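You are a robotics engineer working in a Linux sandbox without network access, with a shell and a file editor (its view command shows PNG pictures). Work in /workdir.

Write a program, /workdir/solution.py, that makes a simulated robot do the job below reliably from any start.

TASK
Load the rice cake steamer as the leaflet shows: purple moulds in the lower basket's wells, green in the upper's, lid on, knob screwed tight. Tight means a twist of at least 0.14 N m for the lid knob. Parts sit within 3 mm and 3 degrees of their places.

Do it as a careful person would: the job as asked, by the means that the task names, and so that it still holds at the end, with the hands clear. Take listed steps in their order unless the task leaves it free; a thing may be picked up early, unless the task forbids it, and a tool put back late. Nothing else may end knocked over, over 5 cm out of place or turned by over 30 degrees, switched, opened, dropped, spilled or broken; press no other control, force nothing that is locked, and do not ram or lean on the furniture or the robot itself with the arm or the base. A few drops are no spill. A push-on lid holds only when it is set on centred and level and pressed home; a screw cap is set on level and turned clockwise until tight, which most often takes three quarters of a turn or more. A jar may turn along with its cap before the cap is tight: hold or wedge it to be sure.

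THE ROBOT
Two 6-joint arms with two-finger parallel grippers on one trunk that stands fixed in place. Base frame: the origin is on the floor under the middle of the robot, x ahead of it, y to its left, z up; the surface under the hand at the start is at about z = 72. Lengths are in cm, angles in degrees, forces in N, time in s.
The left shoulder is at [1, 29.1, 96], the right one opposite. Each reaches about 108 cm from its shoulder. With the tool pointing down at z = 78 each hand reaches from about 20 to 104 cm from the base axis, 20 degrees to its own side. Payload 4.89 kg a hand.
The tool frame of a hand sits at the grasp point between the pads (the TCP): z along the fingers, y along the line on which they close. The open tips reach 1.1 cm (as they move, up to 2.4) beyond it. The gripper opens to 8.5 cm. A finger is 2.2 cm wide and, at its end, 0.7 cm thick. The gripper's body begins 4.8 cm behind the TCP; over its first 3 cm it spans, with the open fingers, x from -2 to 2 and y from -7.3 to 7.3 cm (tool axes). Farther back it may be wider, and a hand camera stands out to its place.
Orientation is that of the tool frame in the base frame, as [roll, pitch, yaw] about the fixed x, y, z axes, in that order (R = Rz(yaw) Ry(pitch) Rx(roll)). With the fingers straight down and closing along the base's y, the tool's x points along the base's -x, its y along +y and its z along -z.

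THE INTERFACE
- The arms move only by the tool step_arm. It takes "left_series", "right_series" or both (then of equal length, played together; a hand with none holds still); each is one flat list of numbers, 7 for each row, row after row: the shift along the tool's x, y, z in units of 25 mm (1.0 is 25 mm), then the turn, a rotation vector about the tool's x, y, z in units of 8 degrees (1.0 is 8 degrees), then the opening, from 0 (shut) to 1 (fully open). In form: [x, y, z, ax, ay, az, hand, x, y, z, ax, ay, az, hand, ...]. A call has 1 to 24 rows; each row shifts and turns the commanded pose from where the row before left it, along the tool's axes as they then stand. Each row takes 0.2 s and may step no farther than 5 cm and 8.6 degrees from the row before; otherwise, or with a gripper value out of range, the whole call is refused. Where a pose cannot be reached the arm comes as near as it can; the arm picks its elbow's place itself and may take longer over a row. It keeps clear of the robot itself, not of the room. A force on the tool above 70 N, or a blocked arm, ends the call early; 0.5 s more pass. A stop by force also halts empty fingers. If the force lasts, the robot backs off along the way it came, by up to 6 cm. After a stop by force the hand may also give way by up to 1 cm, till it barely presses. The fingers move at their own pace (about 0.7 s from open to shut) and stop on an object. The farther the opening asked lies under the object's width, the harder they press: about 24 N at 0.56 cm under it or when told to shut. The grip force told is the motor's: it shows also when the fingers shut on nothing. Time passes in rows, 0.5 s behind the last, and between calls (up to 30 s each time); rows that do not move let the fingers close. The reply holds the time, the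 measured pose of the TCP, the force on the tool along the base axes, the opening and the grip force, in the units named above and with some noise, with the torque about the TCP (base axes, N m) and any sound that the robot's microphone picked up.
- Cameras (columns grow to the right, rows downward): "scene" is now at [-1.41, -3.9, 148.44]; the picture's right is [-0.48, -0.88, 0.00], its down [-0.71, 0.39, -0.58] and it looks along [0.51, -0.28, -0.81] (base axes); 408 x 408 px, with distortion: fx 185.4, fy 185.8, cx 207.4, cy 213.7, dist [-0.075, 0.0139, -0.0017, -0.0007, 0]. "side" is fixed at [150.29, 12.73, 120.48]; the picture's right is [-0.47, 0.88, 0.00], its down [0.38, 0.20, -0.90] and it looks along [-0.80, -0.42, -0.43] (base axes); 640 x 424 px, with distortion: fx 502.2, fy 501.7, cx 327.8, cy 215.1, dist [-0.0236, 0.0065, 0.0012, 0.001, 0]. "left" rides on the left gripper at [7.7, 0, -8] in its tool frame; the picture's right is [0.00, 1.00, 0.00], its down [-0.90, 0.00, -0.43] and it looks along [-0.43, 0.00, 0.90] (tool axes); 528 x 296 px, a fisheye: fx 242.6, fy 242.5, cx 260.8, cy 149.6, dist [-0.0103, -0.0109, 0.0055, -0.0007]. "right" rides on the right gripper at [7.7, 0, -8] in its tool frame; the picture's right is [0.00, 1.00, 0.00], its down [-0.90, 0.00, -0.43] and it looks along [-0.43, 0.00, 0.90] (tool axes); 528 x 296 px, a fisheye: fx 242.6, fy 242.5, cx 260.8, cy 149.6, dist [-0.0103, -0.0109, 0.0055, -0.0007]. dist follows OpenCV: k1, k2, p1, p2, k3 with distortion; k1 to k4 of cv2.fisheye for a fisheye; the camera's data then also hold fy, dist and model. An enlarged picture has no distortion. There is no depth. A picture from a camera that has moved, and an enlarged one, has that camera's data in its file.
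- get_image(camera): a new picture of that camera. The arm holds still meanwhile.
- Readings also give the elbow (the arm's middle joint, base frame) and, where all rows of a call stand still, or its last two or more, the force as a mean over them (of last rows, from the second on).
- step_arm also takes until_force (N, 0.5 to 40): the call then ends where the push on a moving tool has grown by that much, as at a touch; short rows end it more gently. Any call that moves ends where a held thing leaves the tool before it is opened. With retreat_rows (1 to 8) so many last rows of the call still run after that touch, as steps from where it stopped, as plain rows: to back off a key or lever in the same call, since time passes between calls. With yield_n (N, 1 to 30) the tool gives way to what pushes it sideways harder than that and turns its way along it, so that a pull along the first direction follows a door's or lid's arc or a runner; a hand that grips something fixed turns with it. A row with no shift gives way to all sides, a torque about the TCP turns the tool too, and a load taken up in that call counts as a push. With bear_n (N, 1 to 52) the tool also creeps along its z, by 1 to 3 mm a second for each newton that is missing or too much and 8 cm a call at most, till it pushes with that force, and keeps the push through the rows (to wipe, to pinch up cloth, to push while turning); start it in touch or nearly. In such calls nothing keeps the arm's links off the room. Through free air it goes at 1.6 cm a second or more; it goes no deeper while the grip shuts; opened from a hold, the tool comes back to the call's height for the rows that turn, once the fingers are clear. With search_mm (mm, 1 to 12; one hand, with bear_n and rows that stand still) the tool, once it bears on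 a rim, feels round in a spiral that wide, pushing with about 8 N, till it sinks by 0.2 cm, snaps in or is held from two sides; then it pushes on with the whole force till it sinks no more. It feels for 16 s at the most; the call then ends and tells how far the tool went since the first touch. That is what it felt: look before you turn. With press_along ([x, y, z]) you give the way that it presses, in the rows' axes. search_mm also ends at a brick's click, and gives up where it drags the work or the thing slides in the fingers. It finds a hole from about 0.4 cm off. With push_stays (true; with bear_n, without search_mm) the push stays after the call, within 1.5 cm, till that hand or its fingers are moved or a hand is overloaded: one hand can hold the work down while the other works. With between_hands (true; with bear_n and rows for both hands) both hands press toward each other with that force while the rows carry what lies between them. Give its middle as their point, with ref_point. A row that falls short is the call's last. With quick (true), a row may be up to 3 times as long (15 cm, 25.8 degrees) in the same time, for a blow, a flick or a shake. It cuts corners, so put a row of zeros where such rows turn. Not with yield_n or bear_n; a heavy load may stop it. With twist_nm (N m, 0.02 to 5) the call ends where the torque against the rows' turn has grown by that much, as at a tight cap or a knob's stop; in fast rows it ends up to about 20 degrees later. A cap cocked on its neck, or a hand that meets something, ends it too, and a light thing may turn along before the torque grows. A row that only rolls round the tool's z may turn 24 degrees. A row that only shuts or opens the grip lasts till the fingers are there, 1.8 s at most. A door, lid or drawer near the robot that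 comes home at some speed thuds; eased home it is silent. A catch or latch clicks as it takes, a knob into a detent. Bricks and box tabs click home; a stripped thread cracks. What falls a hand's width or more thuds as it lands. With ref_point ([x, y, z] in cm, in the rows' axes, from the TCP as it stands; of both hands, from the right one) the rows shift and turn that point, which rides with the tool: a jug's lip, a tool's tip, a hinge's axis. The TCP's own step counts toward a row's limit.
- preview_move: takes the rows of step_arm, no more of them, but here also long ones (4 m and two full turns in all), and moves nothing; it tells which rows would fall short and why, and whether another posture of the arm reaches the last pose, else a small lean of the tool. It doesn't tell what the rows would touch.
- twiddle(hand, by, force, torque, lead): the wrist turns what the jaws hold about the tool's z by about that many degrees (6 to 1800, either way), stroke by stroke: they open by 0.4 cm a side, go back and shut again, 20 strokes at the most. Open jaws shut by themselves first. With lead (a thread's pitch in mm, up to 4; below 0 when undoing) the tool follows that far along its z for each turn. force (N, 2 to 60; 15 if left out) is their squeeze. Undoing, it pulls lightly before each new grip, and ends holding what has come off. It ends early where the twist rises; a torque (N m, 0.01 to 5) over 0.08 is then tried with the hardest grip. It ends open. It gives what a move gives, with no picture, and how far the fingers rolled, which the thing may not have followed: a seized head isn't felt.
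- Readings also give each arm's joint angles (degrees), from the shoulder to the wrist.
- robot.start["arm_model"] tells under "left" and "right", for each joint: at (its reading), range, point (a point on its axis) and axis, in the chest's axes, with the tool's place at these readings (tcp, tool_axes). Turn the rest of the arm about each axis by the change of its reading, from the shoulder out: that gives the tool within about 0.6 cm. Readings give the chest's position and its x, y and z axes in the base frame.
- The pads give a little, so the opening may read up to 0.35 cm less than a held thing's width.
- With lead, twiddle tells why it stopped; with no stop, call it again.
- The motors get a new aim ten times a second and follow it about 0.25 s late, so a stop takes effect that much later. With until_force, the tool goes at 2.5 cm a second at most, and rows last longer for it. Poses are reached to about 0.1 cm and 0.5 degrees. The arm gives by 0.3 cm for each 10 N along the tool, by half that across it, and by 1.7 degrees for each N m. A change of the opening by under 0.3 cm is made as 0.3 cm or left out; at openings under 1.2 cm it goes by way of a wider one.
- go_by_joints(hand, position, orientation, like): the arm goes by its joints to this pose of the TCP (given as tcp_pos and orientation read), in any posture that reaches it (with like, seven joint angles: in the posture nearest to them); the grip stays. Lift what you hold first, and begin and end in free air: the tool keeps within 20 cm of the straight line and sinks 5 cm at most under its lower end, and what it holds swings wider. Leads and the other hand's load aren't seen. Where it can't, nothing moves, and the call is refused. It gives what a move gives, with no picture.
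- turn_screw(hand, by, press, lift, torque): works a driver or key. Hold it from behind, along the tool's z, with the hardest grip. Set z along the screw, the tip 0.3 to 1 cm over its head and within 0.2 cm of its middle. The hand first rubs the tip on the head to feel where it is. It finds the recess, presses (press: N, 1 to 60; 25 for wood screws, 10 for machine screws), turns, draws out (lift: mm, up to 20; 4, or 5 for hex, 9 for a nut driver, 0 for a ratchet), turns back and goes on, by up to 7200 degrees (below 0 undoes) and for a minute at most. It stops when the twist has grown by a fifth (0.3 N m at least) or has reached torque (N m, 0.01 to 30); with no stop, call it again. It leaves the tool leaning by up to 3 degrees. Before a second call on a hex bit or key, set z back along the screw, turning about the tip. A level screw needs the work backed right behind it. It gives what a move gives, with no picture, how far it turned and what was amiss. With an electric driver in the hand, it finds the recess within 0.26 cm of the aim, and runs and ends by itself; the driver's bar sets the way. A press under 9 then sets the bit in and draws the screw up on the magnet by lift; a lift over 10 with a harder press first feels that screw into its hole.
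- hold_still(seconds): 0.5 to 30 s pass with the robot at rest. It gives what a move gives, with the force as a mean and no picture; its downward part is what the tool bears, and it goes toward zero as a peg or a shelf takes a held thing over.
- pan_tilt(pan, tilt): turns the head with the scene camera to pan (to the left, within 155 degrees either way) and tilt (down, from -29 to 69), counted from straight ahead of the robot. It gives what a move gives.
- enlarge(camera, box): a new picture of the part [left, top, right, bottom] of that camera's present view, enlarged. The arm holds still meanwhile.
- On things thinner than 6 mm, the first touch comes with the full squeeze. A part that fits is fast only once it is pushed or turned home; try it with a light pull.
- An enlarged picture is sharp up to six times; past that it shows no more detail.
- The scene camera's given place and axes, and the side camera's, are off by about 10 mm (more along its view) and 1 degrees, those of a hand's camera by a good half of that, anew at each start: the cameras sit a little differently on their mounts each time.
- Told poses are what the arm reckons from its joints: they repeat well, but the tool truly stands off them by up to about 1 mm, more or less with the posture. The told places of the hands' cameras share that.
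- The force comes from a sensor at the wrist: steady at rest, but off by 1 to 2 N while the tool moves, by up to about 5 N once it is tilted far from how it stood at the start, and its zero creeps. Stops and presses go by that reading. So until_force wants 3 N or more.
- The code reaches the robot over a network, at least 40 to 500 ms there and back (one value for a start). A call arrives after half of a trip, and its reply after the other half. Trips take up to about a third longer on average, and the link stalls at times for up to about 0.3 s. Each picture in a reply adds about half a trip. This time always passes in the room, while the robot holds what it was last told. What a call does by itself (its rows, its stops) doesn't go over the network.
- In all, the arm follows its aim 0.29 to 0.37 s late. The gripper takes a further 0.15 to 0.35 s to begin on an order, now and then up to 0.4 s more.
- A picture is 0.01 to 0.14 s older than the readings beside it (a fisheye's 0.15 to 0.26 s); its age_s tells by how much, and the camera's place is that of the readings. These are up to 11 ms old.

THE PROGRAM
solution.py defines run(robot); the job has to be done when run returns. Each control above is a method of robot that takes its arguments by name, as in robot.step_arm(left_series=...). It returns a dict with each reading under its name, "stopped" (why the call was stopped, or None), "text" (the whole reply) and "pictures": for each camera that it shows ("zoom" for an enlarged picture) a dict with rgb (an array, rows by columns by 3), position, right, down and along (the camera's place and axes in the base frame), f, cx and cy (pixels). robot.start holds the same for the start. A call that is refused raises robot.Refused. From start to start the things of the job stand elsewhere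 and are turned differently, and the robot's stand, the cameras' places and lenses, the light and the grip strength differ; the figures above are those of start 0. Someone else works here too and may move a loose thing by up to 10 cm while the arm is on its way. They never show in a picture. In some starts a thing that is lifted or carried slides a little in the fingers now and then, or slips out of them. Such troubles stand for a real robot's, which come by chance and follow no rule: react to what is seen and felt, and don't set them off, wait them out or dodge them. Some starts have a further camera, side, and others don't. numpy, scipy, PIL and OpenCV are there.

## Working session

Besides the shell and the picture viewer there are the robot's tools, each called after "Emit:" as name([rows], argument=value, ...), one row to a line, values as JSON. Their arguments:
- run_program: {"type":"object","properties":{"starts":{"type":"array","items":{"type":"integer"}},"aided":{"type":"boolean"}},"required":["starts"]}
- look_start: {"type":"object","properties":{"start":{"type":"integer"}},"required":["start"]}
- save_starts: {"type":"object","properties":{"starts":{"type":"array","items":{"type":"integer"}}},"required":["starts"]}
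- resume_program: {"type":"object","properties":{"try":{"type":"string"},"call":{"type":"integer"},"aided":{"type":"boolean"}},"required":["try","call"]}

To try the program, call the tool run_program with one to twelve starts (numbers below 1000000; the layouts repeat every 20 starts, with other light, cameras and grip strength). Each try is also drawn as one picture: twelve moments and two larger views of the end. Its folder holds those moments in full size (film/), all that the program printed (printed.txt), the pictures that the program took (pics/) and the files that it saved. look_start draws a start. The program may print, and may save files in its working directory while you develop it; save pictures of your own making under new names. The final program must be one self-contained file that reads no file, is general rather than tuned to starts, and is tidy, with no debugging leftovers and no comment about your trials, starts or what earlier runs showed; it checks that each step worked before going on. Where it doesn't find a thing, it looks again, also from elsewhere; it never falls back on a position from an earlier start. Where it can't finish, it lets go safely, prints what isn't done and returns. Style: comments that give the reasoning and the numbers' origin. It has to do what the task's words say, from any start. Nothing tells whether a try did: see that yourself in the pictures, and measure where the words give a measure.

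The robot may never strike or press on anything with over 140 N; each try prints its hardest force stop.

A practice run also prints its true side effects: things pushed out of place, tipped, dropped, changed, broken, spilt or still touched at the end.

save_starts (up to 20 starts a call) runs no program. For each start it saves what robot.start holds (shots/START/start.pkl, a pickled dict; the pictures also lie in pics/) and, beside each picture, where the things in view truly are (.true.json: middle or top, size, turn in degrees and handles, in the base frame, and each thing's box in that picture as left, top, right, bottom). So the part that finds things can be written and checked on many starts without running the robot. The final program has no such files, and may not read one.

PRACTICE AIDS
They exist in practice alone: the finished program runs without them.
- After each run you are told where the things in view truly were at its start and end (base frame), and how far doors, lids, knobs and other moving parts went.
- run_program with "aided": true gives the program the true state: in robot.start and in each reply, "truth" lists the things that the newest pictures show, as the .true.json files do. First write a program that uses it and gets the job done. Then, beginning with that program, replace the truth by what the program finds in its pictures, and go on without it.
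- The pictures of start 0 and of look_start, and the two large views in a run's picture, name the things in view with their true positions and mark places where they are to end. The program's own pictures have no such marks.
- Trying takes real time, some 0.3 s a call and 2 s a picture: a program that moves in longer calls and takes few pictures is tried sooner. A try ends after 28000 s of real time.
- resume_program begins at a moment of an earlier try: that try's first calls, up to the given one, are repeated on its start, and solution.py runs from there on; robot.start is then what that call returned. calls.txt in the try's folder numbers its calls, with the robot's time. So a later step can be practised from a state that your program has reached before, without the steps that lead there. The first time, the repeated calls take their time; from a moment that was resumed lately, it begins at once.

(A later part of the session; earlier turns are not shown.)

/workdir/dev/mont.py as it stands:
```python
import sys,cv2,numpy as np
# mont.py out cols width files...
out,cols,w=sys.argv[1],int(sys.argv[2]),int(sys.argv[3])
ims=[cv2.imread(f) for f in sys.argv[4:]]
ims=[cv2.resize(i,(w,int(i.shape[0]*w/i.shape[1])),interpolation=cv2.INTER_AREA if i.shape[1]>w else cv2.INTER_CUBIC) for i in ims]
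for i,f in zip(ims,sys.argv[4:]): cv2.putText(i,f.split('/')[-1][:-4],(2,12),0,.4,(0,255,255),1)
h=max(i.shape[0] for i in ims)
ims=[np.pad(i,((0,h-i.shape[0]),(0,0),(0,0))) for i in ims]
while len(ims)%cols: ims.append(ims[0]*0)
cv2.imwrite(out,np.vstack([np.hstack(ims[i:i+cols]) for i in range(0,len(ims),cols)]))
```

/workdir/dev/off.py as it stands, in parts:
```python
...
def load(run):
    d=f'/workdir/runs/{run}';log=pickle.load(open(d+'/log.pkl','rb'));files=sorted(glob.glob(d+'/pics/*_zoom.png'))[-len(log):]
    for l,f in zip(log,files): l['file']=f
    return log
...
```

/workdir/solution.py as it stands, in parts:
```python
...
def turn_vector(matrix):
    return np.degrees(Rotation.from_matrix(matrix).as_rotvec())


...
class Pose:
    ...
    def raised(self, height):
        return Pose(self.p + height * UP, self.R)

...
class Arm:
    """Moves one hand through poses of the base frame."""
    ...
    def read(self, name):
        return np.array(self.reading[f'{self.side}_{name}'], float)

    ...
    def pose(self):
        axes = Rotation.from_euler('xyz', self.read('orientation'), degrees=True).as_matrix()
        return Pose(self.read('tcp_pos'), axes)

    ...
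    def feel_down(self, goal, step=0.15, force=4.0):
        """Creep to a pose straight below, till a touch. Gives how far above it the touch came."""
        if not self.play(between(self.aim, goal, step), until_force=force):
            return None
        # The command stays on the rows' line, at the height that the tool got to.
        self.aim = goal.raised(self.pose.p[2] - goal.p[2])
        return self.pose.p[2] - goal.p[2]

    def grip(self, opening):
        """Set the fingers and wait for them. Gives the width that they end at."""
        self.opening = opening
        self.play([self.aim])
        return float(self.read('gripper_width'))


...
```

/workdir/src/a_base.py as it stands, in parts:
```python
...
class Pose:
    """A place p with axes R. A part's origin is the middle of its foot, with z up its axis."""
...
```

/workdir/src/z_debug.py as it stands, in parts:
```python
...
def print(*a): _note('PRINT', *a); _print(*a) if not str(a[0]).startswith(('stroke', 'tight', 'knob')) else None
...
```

```bash
cd /workdir/dev; cat > t9.py <<'E'
from off import *
for run,ns in (('012_start0',(116,121)),('012_start3',(186,193)),('012_start7',(164,167,173))):
    for l in load(run):
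        if l['n'] in ns:
            T=Pose(l['p'],l['R']);print(run,l['n'],l['tag'],l['p'],'x',l['R'][:,0],'z',l['R'][:,2],l['file'][-14:])
E
python3 t9.py; ls ../runs/012_start0/film ../runs/012_start0; python3 mont.py ../m.png 3 640 $(ls ../runs/012_start0/film/* | tail -2) ../runs/012_start0/pics/*116_zoom.png ../runs/012_start7/pics/*167_zoom.png $(ls ../runs/012_start7/film/* | tail -2)
```

```text
012_start0 116 add_mould/pick [ 74.64 -20.3   83.88] x [ 0.    0.99 -0.1 ] z [-0.   -0.1  -0.99] s/143_zoom.png
012_start0 121 add_mould/pick [ 74.64 -20.31  83.9 ] x [ 0.    0.99 -0.1 ] z [-0.   -0.1  -0.99] s/149_zoom.png
012_start3 186 add_cover/pick [108.04 -17.8   82.19] x [0.72 0.26 0.64] z [ 0.6   0.22 -0.76] s/224_zoom.png
012_start3 193 add_cover/pick [108.02 -17.87  82.08] x [0.72 0.26 0.64] z [ 0.6   0.22 -0.77] s/232_zoom.png
012_start7 164 add_mould/pick [ 30.62 -42.07  84.  ] x [-0.7   0.7   0.11] z [-0.07  0.08 -0.99] s/199_zoom.png
012_start7 167 add_mould/pick [ 30.61 -42.04  84.05] x [-0.86  0.5   0.11] z [-0.09  0.06 -0.99] s/202_zoom.png
012_start7 173 add_mould/pick [ 30.58 -42.09  84.  ] x [-0.86  0.49  0.1 ] z [-0.09  0.05 -0.99] s/209_zoom.png
../runs/012_start0:
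calls.txt
film
film.png
log.pkl
notes.txt
pics
printed.txt
solution.py

../runs/012_start0/film:
00_0s.png
01_27s.png
02_49s.png
03_63s.png
04_80s.png
05_97s.png
06_115s.png
07_136s.png
08_159s.png
09_179s.png
10_211s.png
11_244s.png[ WARN:0@0.029] global loadsave.cpp:275 findDecoder imread_('../runs/012_start7/pics/*167_zoom.png'): can't open/read file: check file path/integrity
Traceback (most recent call last):
  File "/workdir/dev/mont.py", line 5, in <module>
    ims=[cv2.resize(i,(w,int(i.shape[0]*w/i.shape[1])),interpolation=cv2.INTER_AREA if i.shape[1]>w else cv2.INTER_CUBIC) for i in ims]
                             ^^^^^^^
AttributeError: 'NoneType' object has no attribute 'shape'
```

View /workdir/m.png

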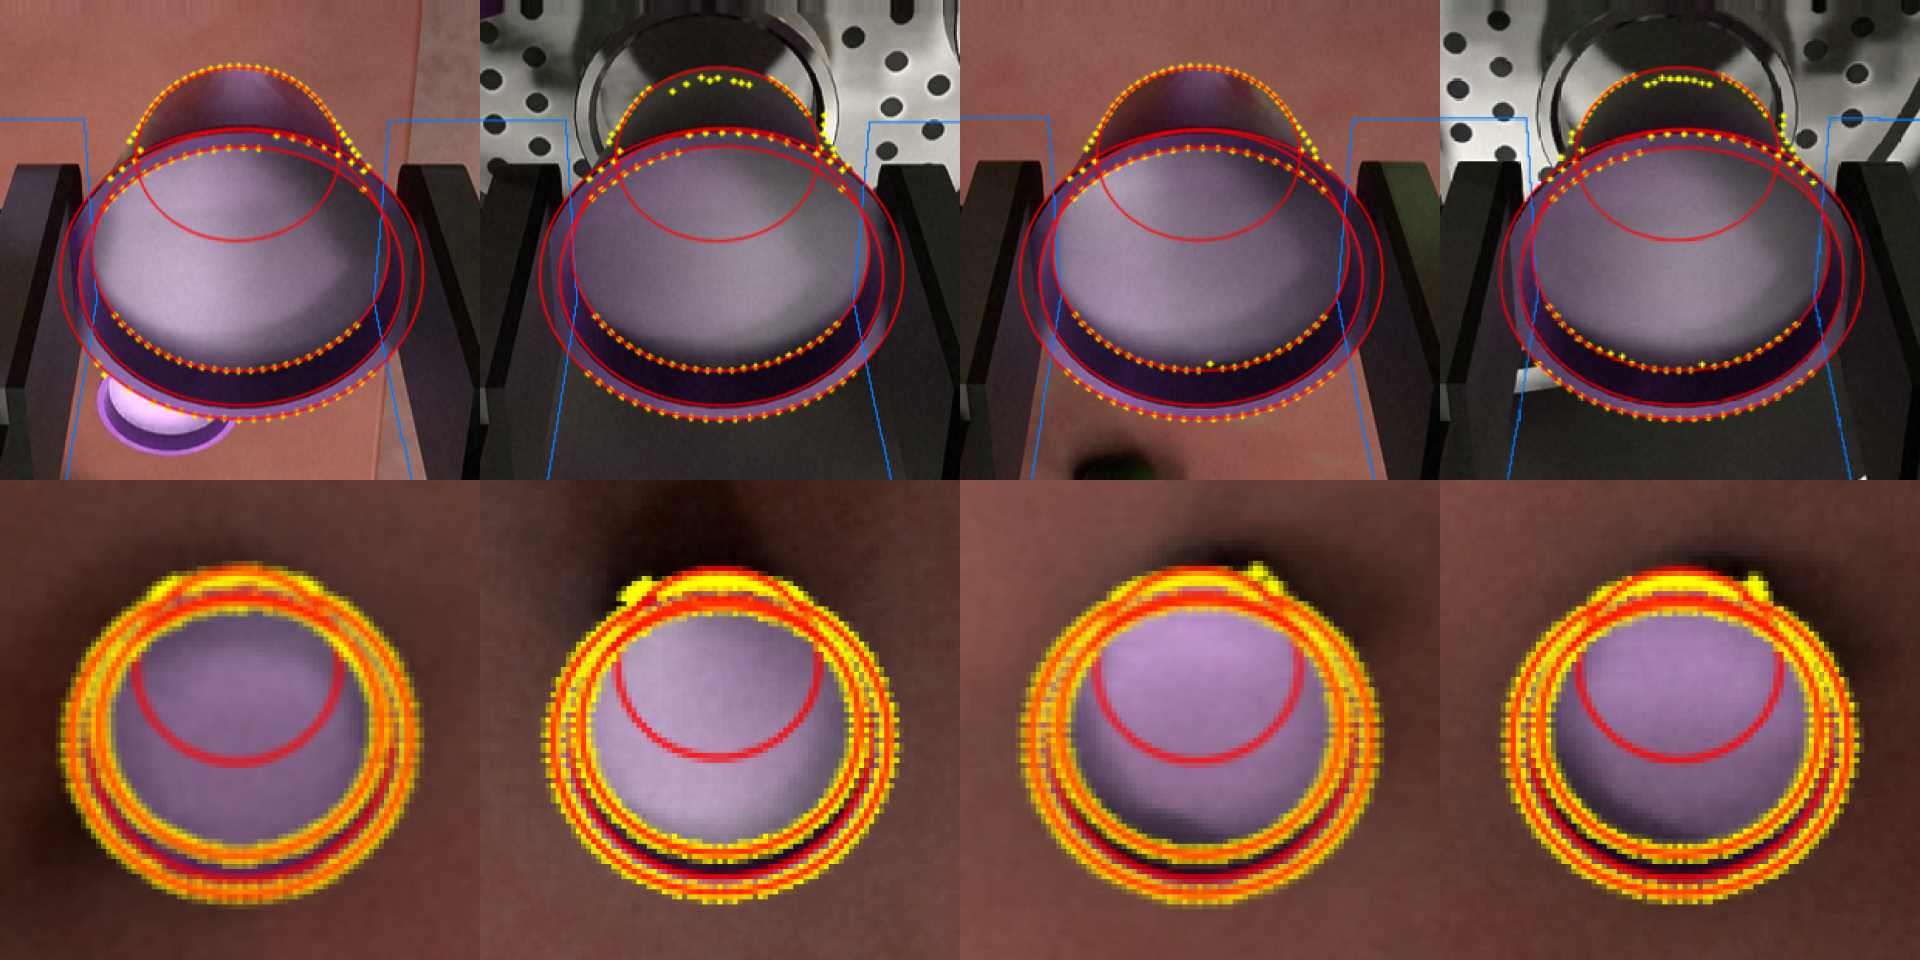

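```bash
cd /workdir; cat src/[a-c]_*.py > solution.py; cat >> solution.py <<'E'
def run(robot):
    np.set_printoptions(precision=2,suppress=True)
    a=Arm(robot,'right');p=a.pose
    print(p.p,a.read('joint angles'))
    goal=p.raised(-4.5)
    t=a.feel_down(goal,.3,5);print(t,a.reading['stopped'],a.pose.p,turn_vector(a.pose.R@p.R.T),a.read('force'),a.read('torque'),a.read('joint angles'))
    print(a.reading['text'][:300])
    for cam in ('side','scene'):
        try:
            pic=robot.get_image(camera=cam)['pictures'][cam];q=a.pose.p+[0,0,5]-pic['position'];u=pic['f']*np.array([q@pic['right'],q@pic['down']])/(q@pic['along'])+[pic['cx'],pic['cy']]
            h=pic['f']*16/(q@pic['along']);robot.enlarge(camera=cam,box=[int(v) for v in (*(u-h),*(u+h))])
        except Exception as e: print(e)
    print(a.grip(3.2 if p.p[0]<100 else 0))
    robot.enlarge(camera='right',box=[113,0,409,296])
E
```

```text
(no output)
```

Emit:
resume_program(try="012_start0", call=117)

```text
start 0: the program ran to its end; ended at 217 s after 7 calls; force stops 0; side effects: rs green is still touched; picture: runs/013_start0/film.png
truly, at the start (base frame, cm): steamer pot middle [72.0, -32.7, 74.7], turned -180.0 degrees; steamer basket middle [96.0, -35.2, 74.4], turned 146.0 degrees; purple cake mould middle [84.6, -13.7, 73.4], turned 46.0 degrees; purple cake mould middle [92.3, -18.3, 73.4], turned 155.0 degrees; purple cake mould middle [61.3, -17.7, 73.4], turned -158.0 degrees; purple cake mould middle [70.8, -12.0, 73.4], turned -73.0 degrees; purple cake mould middle [54.3, -18.4, 73.4], turned -86.0 degrees; steamer basket middle [47.6, -35.7, 74.4], turned -145.0 degrees; green cake mould middle [53.9, -12.3, 73.4], turned -174.0 degrees; green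 cake mould middle [74.6, -20.5, 73.4], turned 90.0 degrees; green cake mould middle [29.7, -17.2, 73.4], turned 1.0 degrees; green cake mould middle [35.8, -14.7, 73.4], turned 57.0 degrees; green cake mould middle [45.4, -12.4, 73.4], turned -64.0 degrees; steamer lid middle [107.1, -18.5, 73.9], turned 176.0 degrees; lid knob middle [43.6, -53.0, 73.4], turned 131.0 degrees; steamer leaflet middle [73.2, -54.2, 85.3], turned 180.0 degrees
truly, at the end (base frame, cm): steamer pot middle [72.0, -32.7, 74.7], turned -180.0 degrees; steamer basket middle [72.1, -32.7, 79.1], turned 180.0 degrees; purple cake mould middle [69.5, -29.0, 78.5], turned 103.0 degrees; purple cake mould middle [74.9, -28.9, 78.5], turned -13.0 degrees; purple cake mould middle [67.8, -34.1, 78.5], turned -26.0 degrees; steamer basket middle [72.1, -32.8, 83.2], turned 180.0 degrees; green cake mould middle [53.9, -12.3, 73.4], turned -174.0 degrees; green cake mould middle [74.6, -20.5, 73.4], turned 90.0 degrees; green cake mould middle [29.7, -17.2, 73.4], turned 1.0 degrees; green cake mould middle [35.8, -14.7, 73.4], turned 57.0 degrees; green cake mould middle [45.4, -12.4, 73.4], turned -64.0 degrees; steamer lid middle [107.1, -18.5, 73.9], turned 176.0 degrees; steamer leaflet middle [73.2, -54.2, 85.3], turned 180.0 degrees
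[ 74.63 -20.3   79.91] [  8.8  43.8   0.   81.2 124.1  95.7  98.9]
1.3900000000000006 stopped in row 13 (right hand): the force on the tool changed by as much as was asked; the commanded pose now lies on the row's line, as far along as the tool got [ 74.67 -20.36  76.8 ] [-0.3  0.  -0. ] [0.6 0.6 0.1] [-0.1   0.09  0.  ] [  8.8  46.4   0.   81.8 127.2  96.   99. ]
t: 214.6
left_tcp_pos: [44.98, 31.9, 108.05]
left_orientation: [-179.9, 0.0, -180.0]
left_force: [0.2, -0.1, 0.4]
left_torque: [0.02, 0.04, 0.0]
left_gripper_width: 8.53
left_grasp_force: 0.0
left_joint angles: [-5.0, -14.9, 0.0, 112.0, 97.1, 89.9, -4.9]
left_elbow: [-4.79, 40.41, 137.11]
right_tcp_
3.84
```

Emit:
resume_program(try="012_start7", call=168)

```text
start 7: the program ran to its end; ended at 324 s after 7 calls; force stops 0; side effects: none; picture: runs/014_start7/film.png
truly, at the start (base frame, cm): steamer pot middle [72.0, -32.7, 74.7], turned -180.0 degrees; steamer basket middle [96.6, -35.6, 74.4], turned 148.0 degrees; purple cake mould middle [86.2, -18.1, 73.4], turned 166.0 degrees; purple cake mould middle [76.0, -11.1, 73.4], turned -61.0 degrees; purple cake mould middle [67.5, -13.6, 73.4], turned -123.0 degrees; purple cake mould middle [76.4, -19.9, 73.4], turned -121.0 degrees; purple cake mould middle [57.6, -15.9, 73.4], turned -132.0 degrees; steamer basket middle [48.5, -35.9, 74.4], turned -142.0 degrees; green cake mould middle [36.6, -10.4, 73.4], turned -49.0 degrees; green cake mould middle [30.5, -42.1, 73.4], turned -156.0 degrees; green cake mould middle [43.7, -14.2, 73.4], turned -117.0 degrees; green cake mould middle [29.1, -10.6, 73.4], turned -126.0 degrees; green cake mould middle [49.9, -13.0, 73.4], turned 177.0 degrees; steamer lid middle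 [105.6, -18.5, 73.9], turned -180.0 degrees; lid knob middle [29.9, -34.4, 73.4], turned 0.0 degrees; steamer leaflet middle [72.0, -53.8, 85.3], turned -180.0 degrees
truly, at the end (base frame, cm): steamer pot middle [72.0, -32.7, 74.7], turned -180.0 degrees; steamer basket middle [72.1, -32.8, 79.1], turned -180.0 degrees; purple cake mould middle [76.6, -34.2, 78.5], turned 39.0 degrees; purple cake mould middle [69.4, -29.1, 78.5], turned -63.0 degrees; purple cake mould middle [74.8, -29.1, 78.5], turned -141.0 degrees; purple cake mould middle [67.7, -34.2, 78.5], turned -72.0 degrees; steamer basket middle [72.0, -32.7, 83.2], turned 180.0 degrees; green cake mould middle [74.8, -28.9, 82.6], turned 10.0 degrees; green cake mould middle [30.5, -42.1, 73.4], turned -156.0 degrees; green cake mould middle [76.5, -34.1, 82.6], turned -47.0 degrees; green cake mould middle [69.4, -29.0, 82.6], turned 133.0 degrees; green cake mould middle [72.0, -37.3, 82.6], turned 127.0 degrees; steamer lid middle [105.6, -18.5, 73.9], turned -180.0 degrees; lid knob middle [29.9, -34.4, 73.4], turned 0.0 degrees; steamer leaflet middle [72.0, -53.8, 85.3], turned -180.0 degrees
[ 30.63 -42.08  80.01] [-33.  -11.7   0.  157.7 139.9  90.1  -2.9]
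None None [ 30.58 -42.1   78.31] [-0.05 -0.09 -0.1 ] [0.  0.3 0.3] [-0.04 -0.02  0.01] [-33.2  -6.4   0.  159.1 146.6  90.1  -3. ]
t: 321.6
left_tcp_pos: [45.04, 31.97, 108.01]
left_orientation: [-180.0, 0.0, -179.9]
left_force: [-0.7, 0.2, -0.1]
left_torque: [-0.03, -0.1, 0.0]
left_gripper_width: 8.53
left_grasp_force: 0.0
left_joint angles: [-5.0, -14.8, 0.0, 112.0, 97.1, 90.0, -5.0]
left_elbow: [-4.8, 40.31, 137.1]
right_tcp
3.2
```

Emit:
resume_program(try="012_start3", call=187)

```text
start 3: the program ran to its end; ended at 370 s after 7 calls; force stops 0; side effects: none; picture: runs/015_start3/film.png
truly, at the start (base frame, cm): steamer pot middle [72.0, -32.7, 74.7], turned -180.0 degrees; steamer basket middle [95.2, -35.9, 74.4], turned 142.0 degrees; purple cake mould middle [87.8, -12.6, 73.4], turned -118.0 degrees; purple cake mould middle [90.0, -18.9, 73.4], turned 180.0 degrees; purple cake mould middle [59.0, -11.8, 73.4], turned -173.0 degrees; purple cake mould middle [67.1, -11.7, 73.4], turned 172.0 degrees; purple cake mould middle [72.7, -19.3, 73.4], turned 172.0 degrees; steamer basket middle [47.7, -35.5, 74.4], turned -147.0 degrees; green cake mould middle [39.3, -13.9, 73.4], turned 130.0 degrees; green cake mould middle [55.1, -18.2, 73.4], turned -47.0 degrees; green cake mould middle [30.0, -22.8, 73.4], turned -15.0 degrees; green cake mould middle [30.7, -33.1, 73.4], turned 175.0 degrees; green cake mould middle [74.7, -11.4, 73.4], turned 165.0 degrees; steamer lid middle [108.7, -17.7, 73.9], turned 178.0 degrees; lid knob middle [45.8, -14.9, 73.4], turned -131.0 degrees; steamer leaflet middle [77.7, -54.7, 85.3], turned -180.0 degrees
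truly, at the end (base frame, cm): steamer pot middle [72.0, -32.7, 74.7], turned -179.0 degrees; steamer basket middle [72.1, -32.8, 79.1], turned -179.0 degrees; purple cake mould middle [76.6, -34.2, 78.5], turned -17.0 degrees; purple cake mould middle [67.7, -34.3, 78.5], turned -112.0 degrees; purple cake mould middle [69.3, -29.1, 78.5], turned -107.0 degrees; purple cake mould middle [74.7, -29.0, 78.5], turned 133.0 degrees; steamer basket middle [72.1, -32.8, 83.2], turned -179.0 degrees; green cake mould middle [74.8, -28.9, 82.6], turned -170.0 degrees; green cake mould middle [76.5, -34.2, 82.6], turned 26.0 degrees; green cake mould middle [69.2, -29.1, 82.6], turned -114.0 degrees; green cake mould middle [67.8, -34.3, 82.6], turned -124.0 degrees; green cake mould middle [72.2, -37.5, 82.6], turned 116.0 degrees; steamer lid middle [108.7, -17.7, 73.9], turned 178.0 degrees; lid knob middle [45.8, -14.9, 73.4], turned -131.0 degrees; folded blue t-shirt middle [134.7, -27.5, 74.0], turned -179.0 degrees; folded blue t-shirt middle [135.2, -26.9, 72.0], turned 179.0 degrees
[108.03 -17.78  79.18] [  3.5  84.8   0.   17.6 141.2  79.3 167.1]
4.559999999999988 stopped in row 15 (right hand): the arm was blocked (forearm on something outside); the commanded pose is now the measured one [108.95 -18.04  79.24] [ 0.03 -1.8   0.08] [ 0.2  1.8 -0.2] [-0.18  0.04 -0.2 ] [  3.3  88.1   0.   11.6 140.3  79.2 166.9]
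t: 367.1
left_tcp_pos: [45.0, 31.96, 108.01]
left_orientation: [-179.9, 0.0, -179.9]
left_force: [0.2, 0.0, 0.1]
left_torque: [0.01, 0.04, -0.03]
left_gripper_width: 8.52
left_grasp_force: 0.0
left_joint angles: [-5.0, -14.9, 0.0, 112.1, 97.1, 89.9, -5.0]
left_elbow: [-4.82, 40.29, 137.08]
right_tcp
0.0
```

```bash
cd /workdir && ls && ls src dev && wc -l src/* && cat dev/build.sh && cat src/a_base.py
```

```text
dev
lay.png
m.png
m2.png
pics
runs
shots
solution.py
src
start0
tools_lay.py
dev:
_all.py
build.sh
cal0.pkl
cal0.py
e1.py
e2.py
e3.py
e4.py
e5.py
e6.py
e7.py
exlib.py
geo.py
hp.py
m0.pkl
mont.py
off.py
st.py
t1.py
t2.py
t3.py
t4.py
t5.py
t6.py
t7.py
t8.py
t9.py

src:
a_base.py
b_vision.py
c_arm.py
d_job.py
z_debug.py
  194 src/a_base.py
  357 src/b_vision.py
  220 src/c_arm.py
  547 src/d_job.py
   48 src/z_debug.py
 1366 total
#!/bin/bash
# build.sh [final]
cd /workdir/src
if [ "$1" = final ]; then cat [a-y]_*.py > ../solution.py; else cat [a-z]_*.py > ../solution.py; fi
python3 -c "import ast;ast.parse(open('/workdir/solution.py').read())" && wc -l ../solution.py
"""Load the rice cake steamer with the right arm, guided by its hand camera.

The leaflet's steps are: a basket on the pot, five purple moulds into its wells, the second
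basket on the first, five green moulds, the lid, the knob. All handles end in line, and the odd
well of each basket points to the leaflet.

Every part is looked at just before it is gripped, measured again in the hand just before it is
set down, lowered till it is felt to sit, and looked at once more after it has been let go.
Lengths are in cm, angles in degrees, forces in N.
"""
from collections import namedtuple
from itertools import product

import cv2
import numpy as np
from scipy.ndimage import gaussian_filter1d
from scipy.optimize import least_squares
from scipy.spatial import cKDTree
from scipy.spatial.transform import Rotation


class Trouble(Exception):
    """A step cannot be finished."""


# ---------------------------------------------------------------------------------------------
# Geometry

UP = np.array([0.0, 0.0, 1.0])


def turn(vector):
    """The rotation matrix of a rotation vector in degrees."""
    return Rotation.from_rotvec(np.radians(vector)).as_matrix()


def turn_vector(matrix):
    return np.degrees(Rotation.from_matrix(matrix).as_rotvec())


def heading(angle):
    """Level unit vectors at these angles from x."""
    a = np.radians(angle)
    return np.stack([np.cos(a), np.sin(a), np.zeros_like(a)], axis=-1)


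def bearing(vector):
    return np.degrees(np.arctan2(vector[1], vector[0]))


def wrap(angle):
    return (angle + 180.0) % 360.0 - 180.0


def span(vectors):
    """Level length: the height is left out."""
    return np.hypot(vectors[..., 0], vectors[..., 1])


def box_corners(xs, ys, zs):
    return np.array(list(product(xs, ys, zs)), float)


class Pose:
    """A place p with axes R. A part's origin is the middle of its foot, with z up its axis."""

    def __init__(self, p=(0, 0, 0), R=None):
        self.p = np.array(p, float)
        self.R = np.eye(3) if R is None else R

    def __mul__(self, other):
        return Pose(self(other.p), self.R @ other.R)

    def __call__(self, points):
        return self.p + np.asarray(points, float) @ self.R.T

    def inverse(self):
        return Pose(-self.p @ self.R, self.R.T)

    def nudged(self, change):
        """Shifted by change[:3] and turned about its origin by change[3:], in base axes."""
        return Pose(self.p + change[:3], turn(change[3:]) @ self.R)

    def raised(self, height):
        return Pose(self.p + height * UP, self.R)

    @property
    def yaw(self):
        return bearing(self.R[:, 0])

    @property
    def tilt(self):
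        return np.degrees(np.arccos(np.clip(self.R[2, 2], -1, 1)))


def upright(p, yaw=0.0):
    return Pose(p, turn(yaw * UP))


def hand_axes(yaw, lean=0.0, roll=0.0):
    """Tool axes, fingers down. At yaw 0 they close along y and the camera is on the robot's side.

    A positive lean swings the fingers away from the camera's side, which lowers the camera.
    """
    return turn(yaw * UP) @ np.diag([-1.0, 1.0, -1.0]) @ turn([0, -lean, 0]) @ turn([roll, 0, 0])


# ---------------------------------------------------------------------------------------------
# The parts. Sizes were measured in calibrated hand-camera pictures and by touch; heights count
# from a part's foot.

TABLE_GUESS = 72.0          # from the robot's description; the calibration measures it
PAN_RADIUS = 8.5            # pot and baskets alike
PAN_WALL = 0.4
NESTING = 0.7               # the foot of a basket or the lid sinks this far into the rim below
HANDLE_END, HANDLE_WIDTH = 10.3, 3.9
HANDLE_DROP, HANDLE_THICKNESS = 1.55, 0.8       # the handle's top lies this far under the rim
FLOOR = 0.4                 # a basket's floor
WELL_DEPTH = 0.6
WELLS = 4.6 * heading(90 + 72 * np.arange(5)) + FLOOR * UP
ROW_PITCH = 0.646           # between rows of steam holes, which run from handle to handle
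DOME_TOP = 2.7              # the lid without its stud
LEAFLET_WIDTH, LEAFLET_DEPTH, LEAFLET_HEIGHT, LEAFLET_LEAN = 42.0, 19.3, 26.5, 27.0
HEIGHT = {'pot': 5.4, 'basket': 4.8, 'lid': 3.9, 'knob': 2.7, 'purple': 2.8, 'green': 2.8}
RADIUS = {'pot': 8.5, 'basket': 8.5, 'lid': 8.55, 'knob': 1.65, 'purple': 1.9, 'green': 1.9}
COUNT = {'pot': 1, 'basket': 2, 'lid': 1, 'knob': 1, 'purple': 5, 'green': 5}
COLOURS = ('purple', 'green')
PANS = ('pot', 'basket')


def steam_holes():
    """A hexagonal grid on the basket's floor, out to 7.2 cm, that keeps 2.3 cm from the wells."""
    holes = np.array([[(i + j % 2 / 2) * ROW_PITCH * 2 / 3 ** 0.5, j * ROW_PITCH, FLOOR]
                      for i, j in product(range(-12, 13), repeat=2)])
    return holes[(span(holes) < 7.2) & (span(holes[:, None] - WELLS).min(axis=1) > 2.28)]


HOLES = steam_holes()

# A circle on a part that shows as an edge, where `cue` rises (sign 1) or falls (-1) outward.
# It shows only where the line of sight passes inside or outside the listed (radius, height)s.
Edge = namedtuple('Edge', 'radius height cue sign inside outside', defaults=((), ()))


def mould_edges(colour):
    rim, lip, batter, foot = (1.95, 2.8), (1.74, 2.8), (1.66, 2.33), (1.32, 0.24)
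    return [Edge(*rim, colour, -1, outside=[foot]), Edge(*foot, colour + ' wall', -1, outside=[rim]),
            Edge(*lip, colour + ' batter', -1, inside=[batter]),
            Edge(*batter, colour + ' batter', -1, inside=[lip])]


def knob_edges():
    crown, skirt, foot = (1.59, 2.45), (1.59, 1.5), (1.05, 0.0)
    return [Edge(*crown, 'black', -1, outside=[skirt]), Edge(*foot, 'black', -1, outside=[skirt]),
            Edge(*skirt, 'black', -1, outside=[crown, foot])]


EDGES = {'pot': [Edge(8.49, 5.33, 'steel', -1)], 'basket': [Edge(8.49, 4.73, 'steel', -1)],
         'lid': [Edge(8.55, 0.75, 'steel', -1)], 'knob': knob_edges(),
         'purple': mould_edges('purple'), 'green': mould_edges('green')}


class Part:
    def __init__(self, kind, pose, weight=0.0):
        self.kind, self.pose = kind, pose
        self.weight = weight        # how good the sighting was that the pose comes from

    def __str__(self):
        return self.kind + ' mould' * (self.kind in COLOURS)

    def hull(self):
        """Points on a cylinder round the part, in its own frame."""
        ring = RADIUS[self.kind] * heading(np.arange(0, 360, 15))
        top = 1.0 if self.kind == 'lid' else HEIGHT[self.kind]
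        points = [ring, ring + top * UP, ring * 0.65, ring[::2] * 0.3, [HEIGHT[self.kind] * UP]]
        if self.kind in PANS:
            under = top - HANDLE_DROP - HANDLE_THICKNESS
            points.append(box_corners((-HANDLE_END, HANDLE_END), (-2, 0, 2), (under, under + 1)))
        return np.vstack(points)

    def solids(self):
        """The part as upright rings: rows of (x, y, inner radius, outer radius, bottom, top)."""
        radius, height = RADIUS[self.kind], HEIGHT[self.kind]
        rings = [(0, 0, 0, radius, 0, height)]
        if self.kind == 'lid':
            rings = [(0, 0, 0, radius, 0, 1.5), (0, 0, 0, 6.5, 0, DOME_TOP), (0, 0, 0, 0.3, 0, height)]
        elif self.kind in PANS:
            rings = [(0, 0, radius - PAN_WALL, radius, 0, height), (0, 0, 0, radius, 0, FLOOR + WELL_DEPTH)]
            rings += [(x, y, 0, 1.2, 0, height - HANDLE_DROP)
                      for x in (-9.3, 9.3) for y in (-1.1, 1.1)]
        rings = np.array(rings, float)
        rings[:, :2] = self.pose(rings[:, :3] * (1, 1, 0))[:, :2]
        rings[:, 4:] += self.pose.p[2]
        return rings
```

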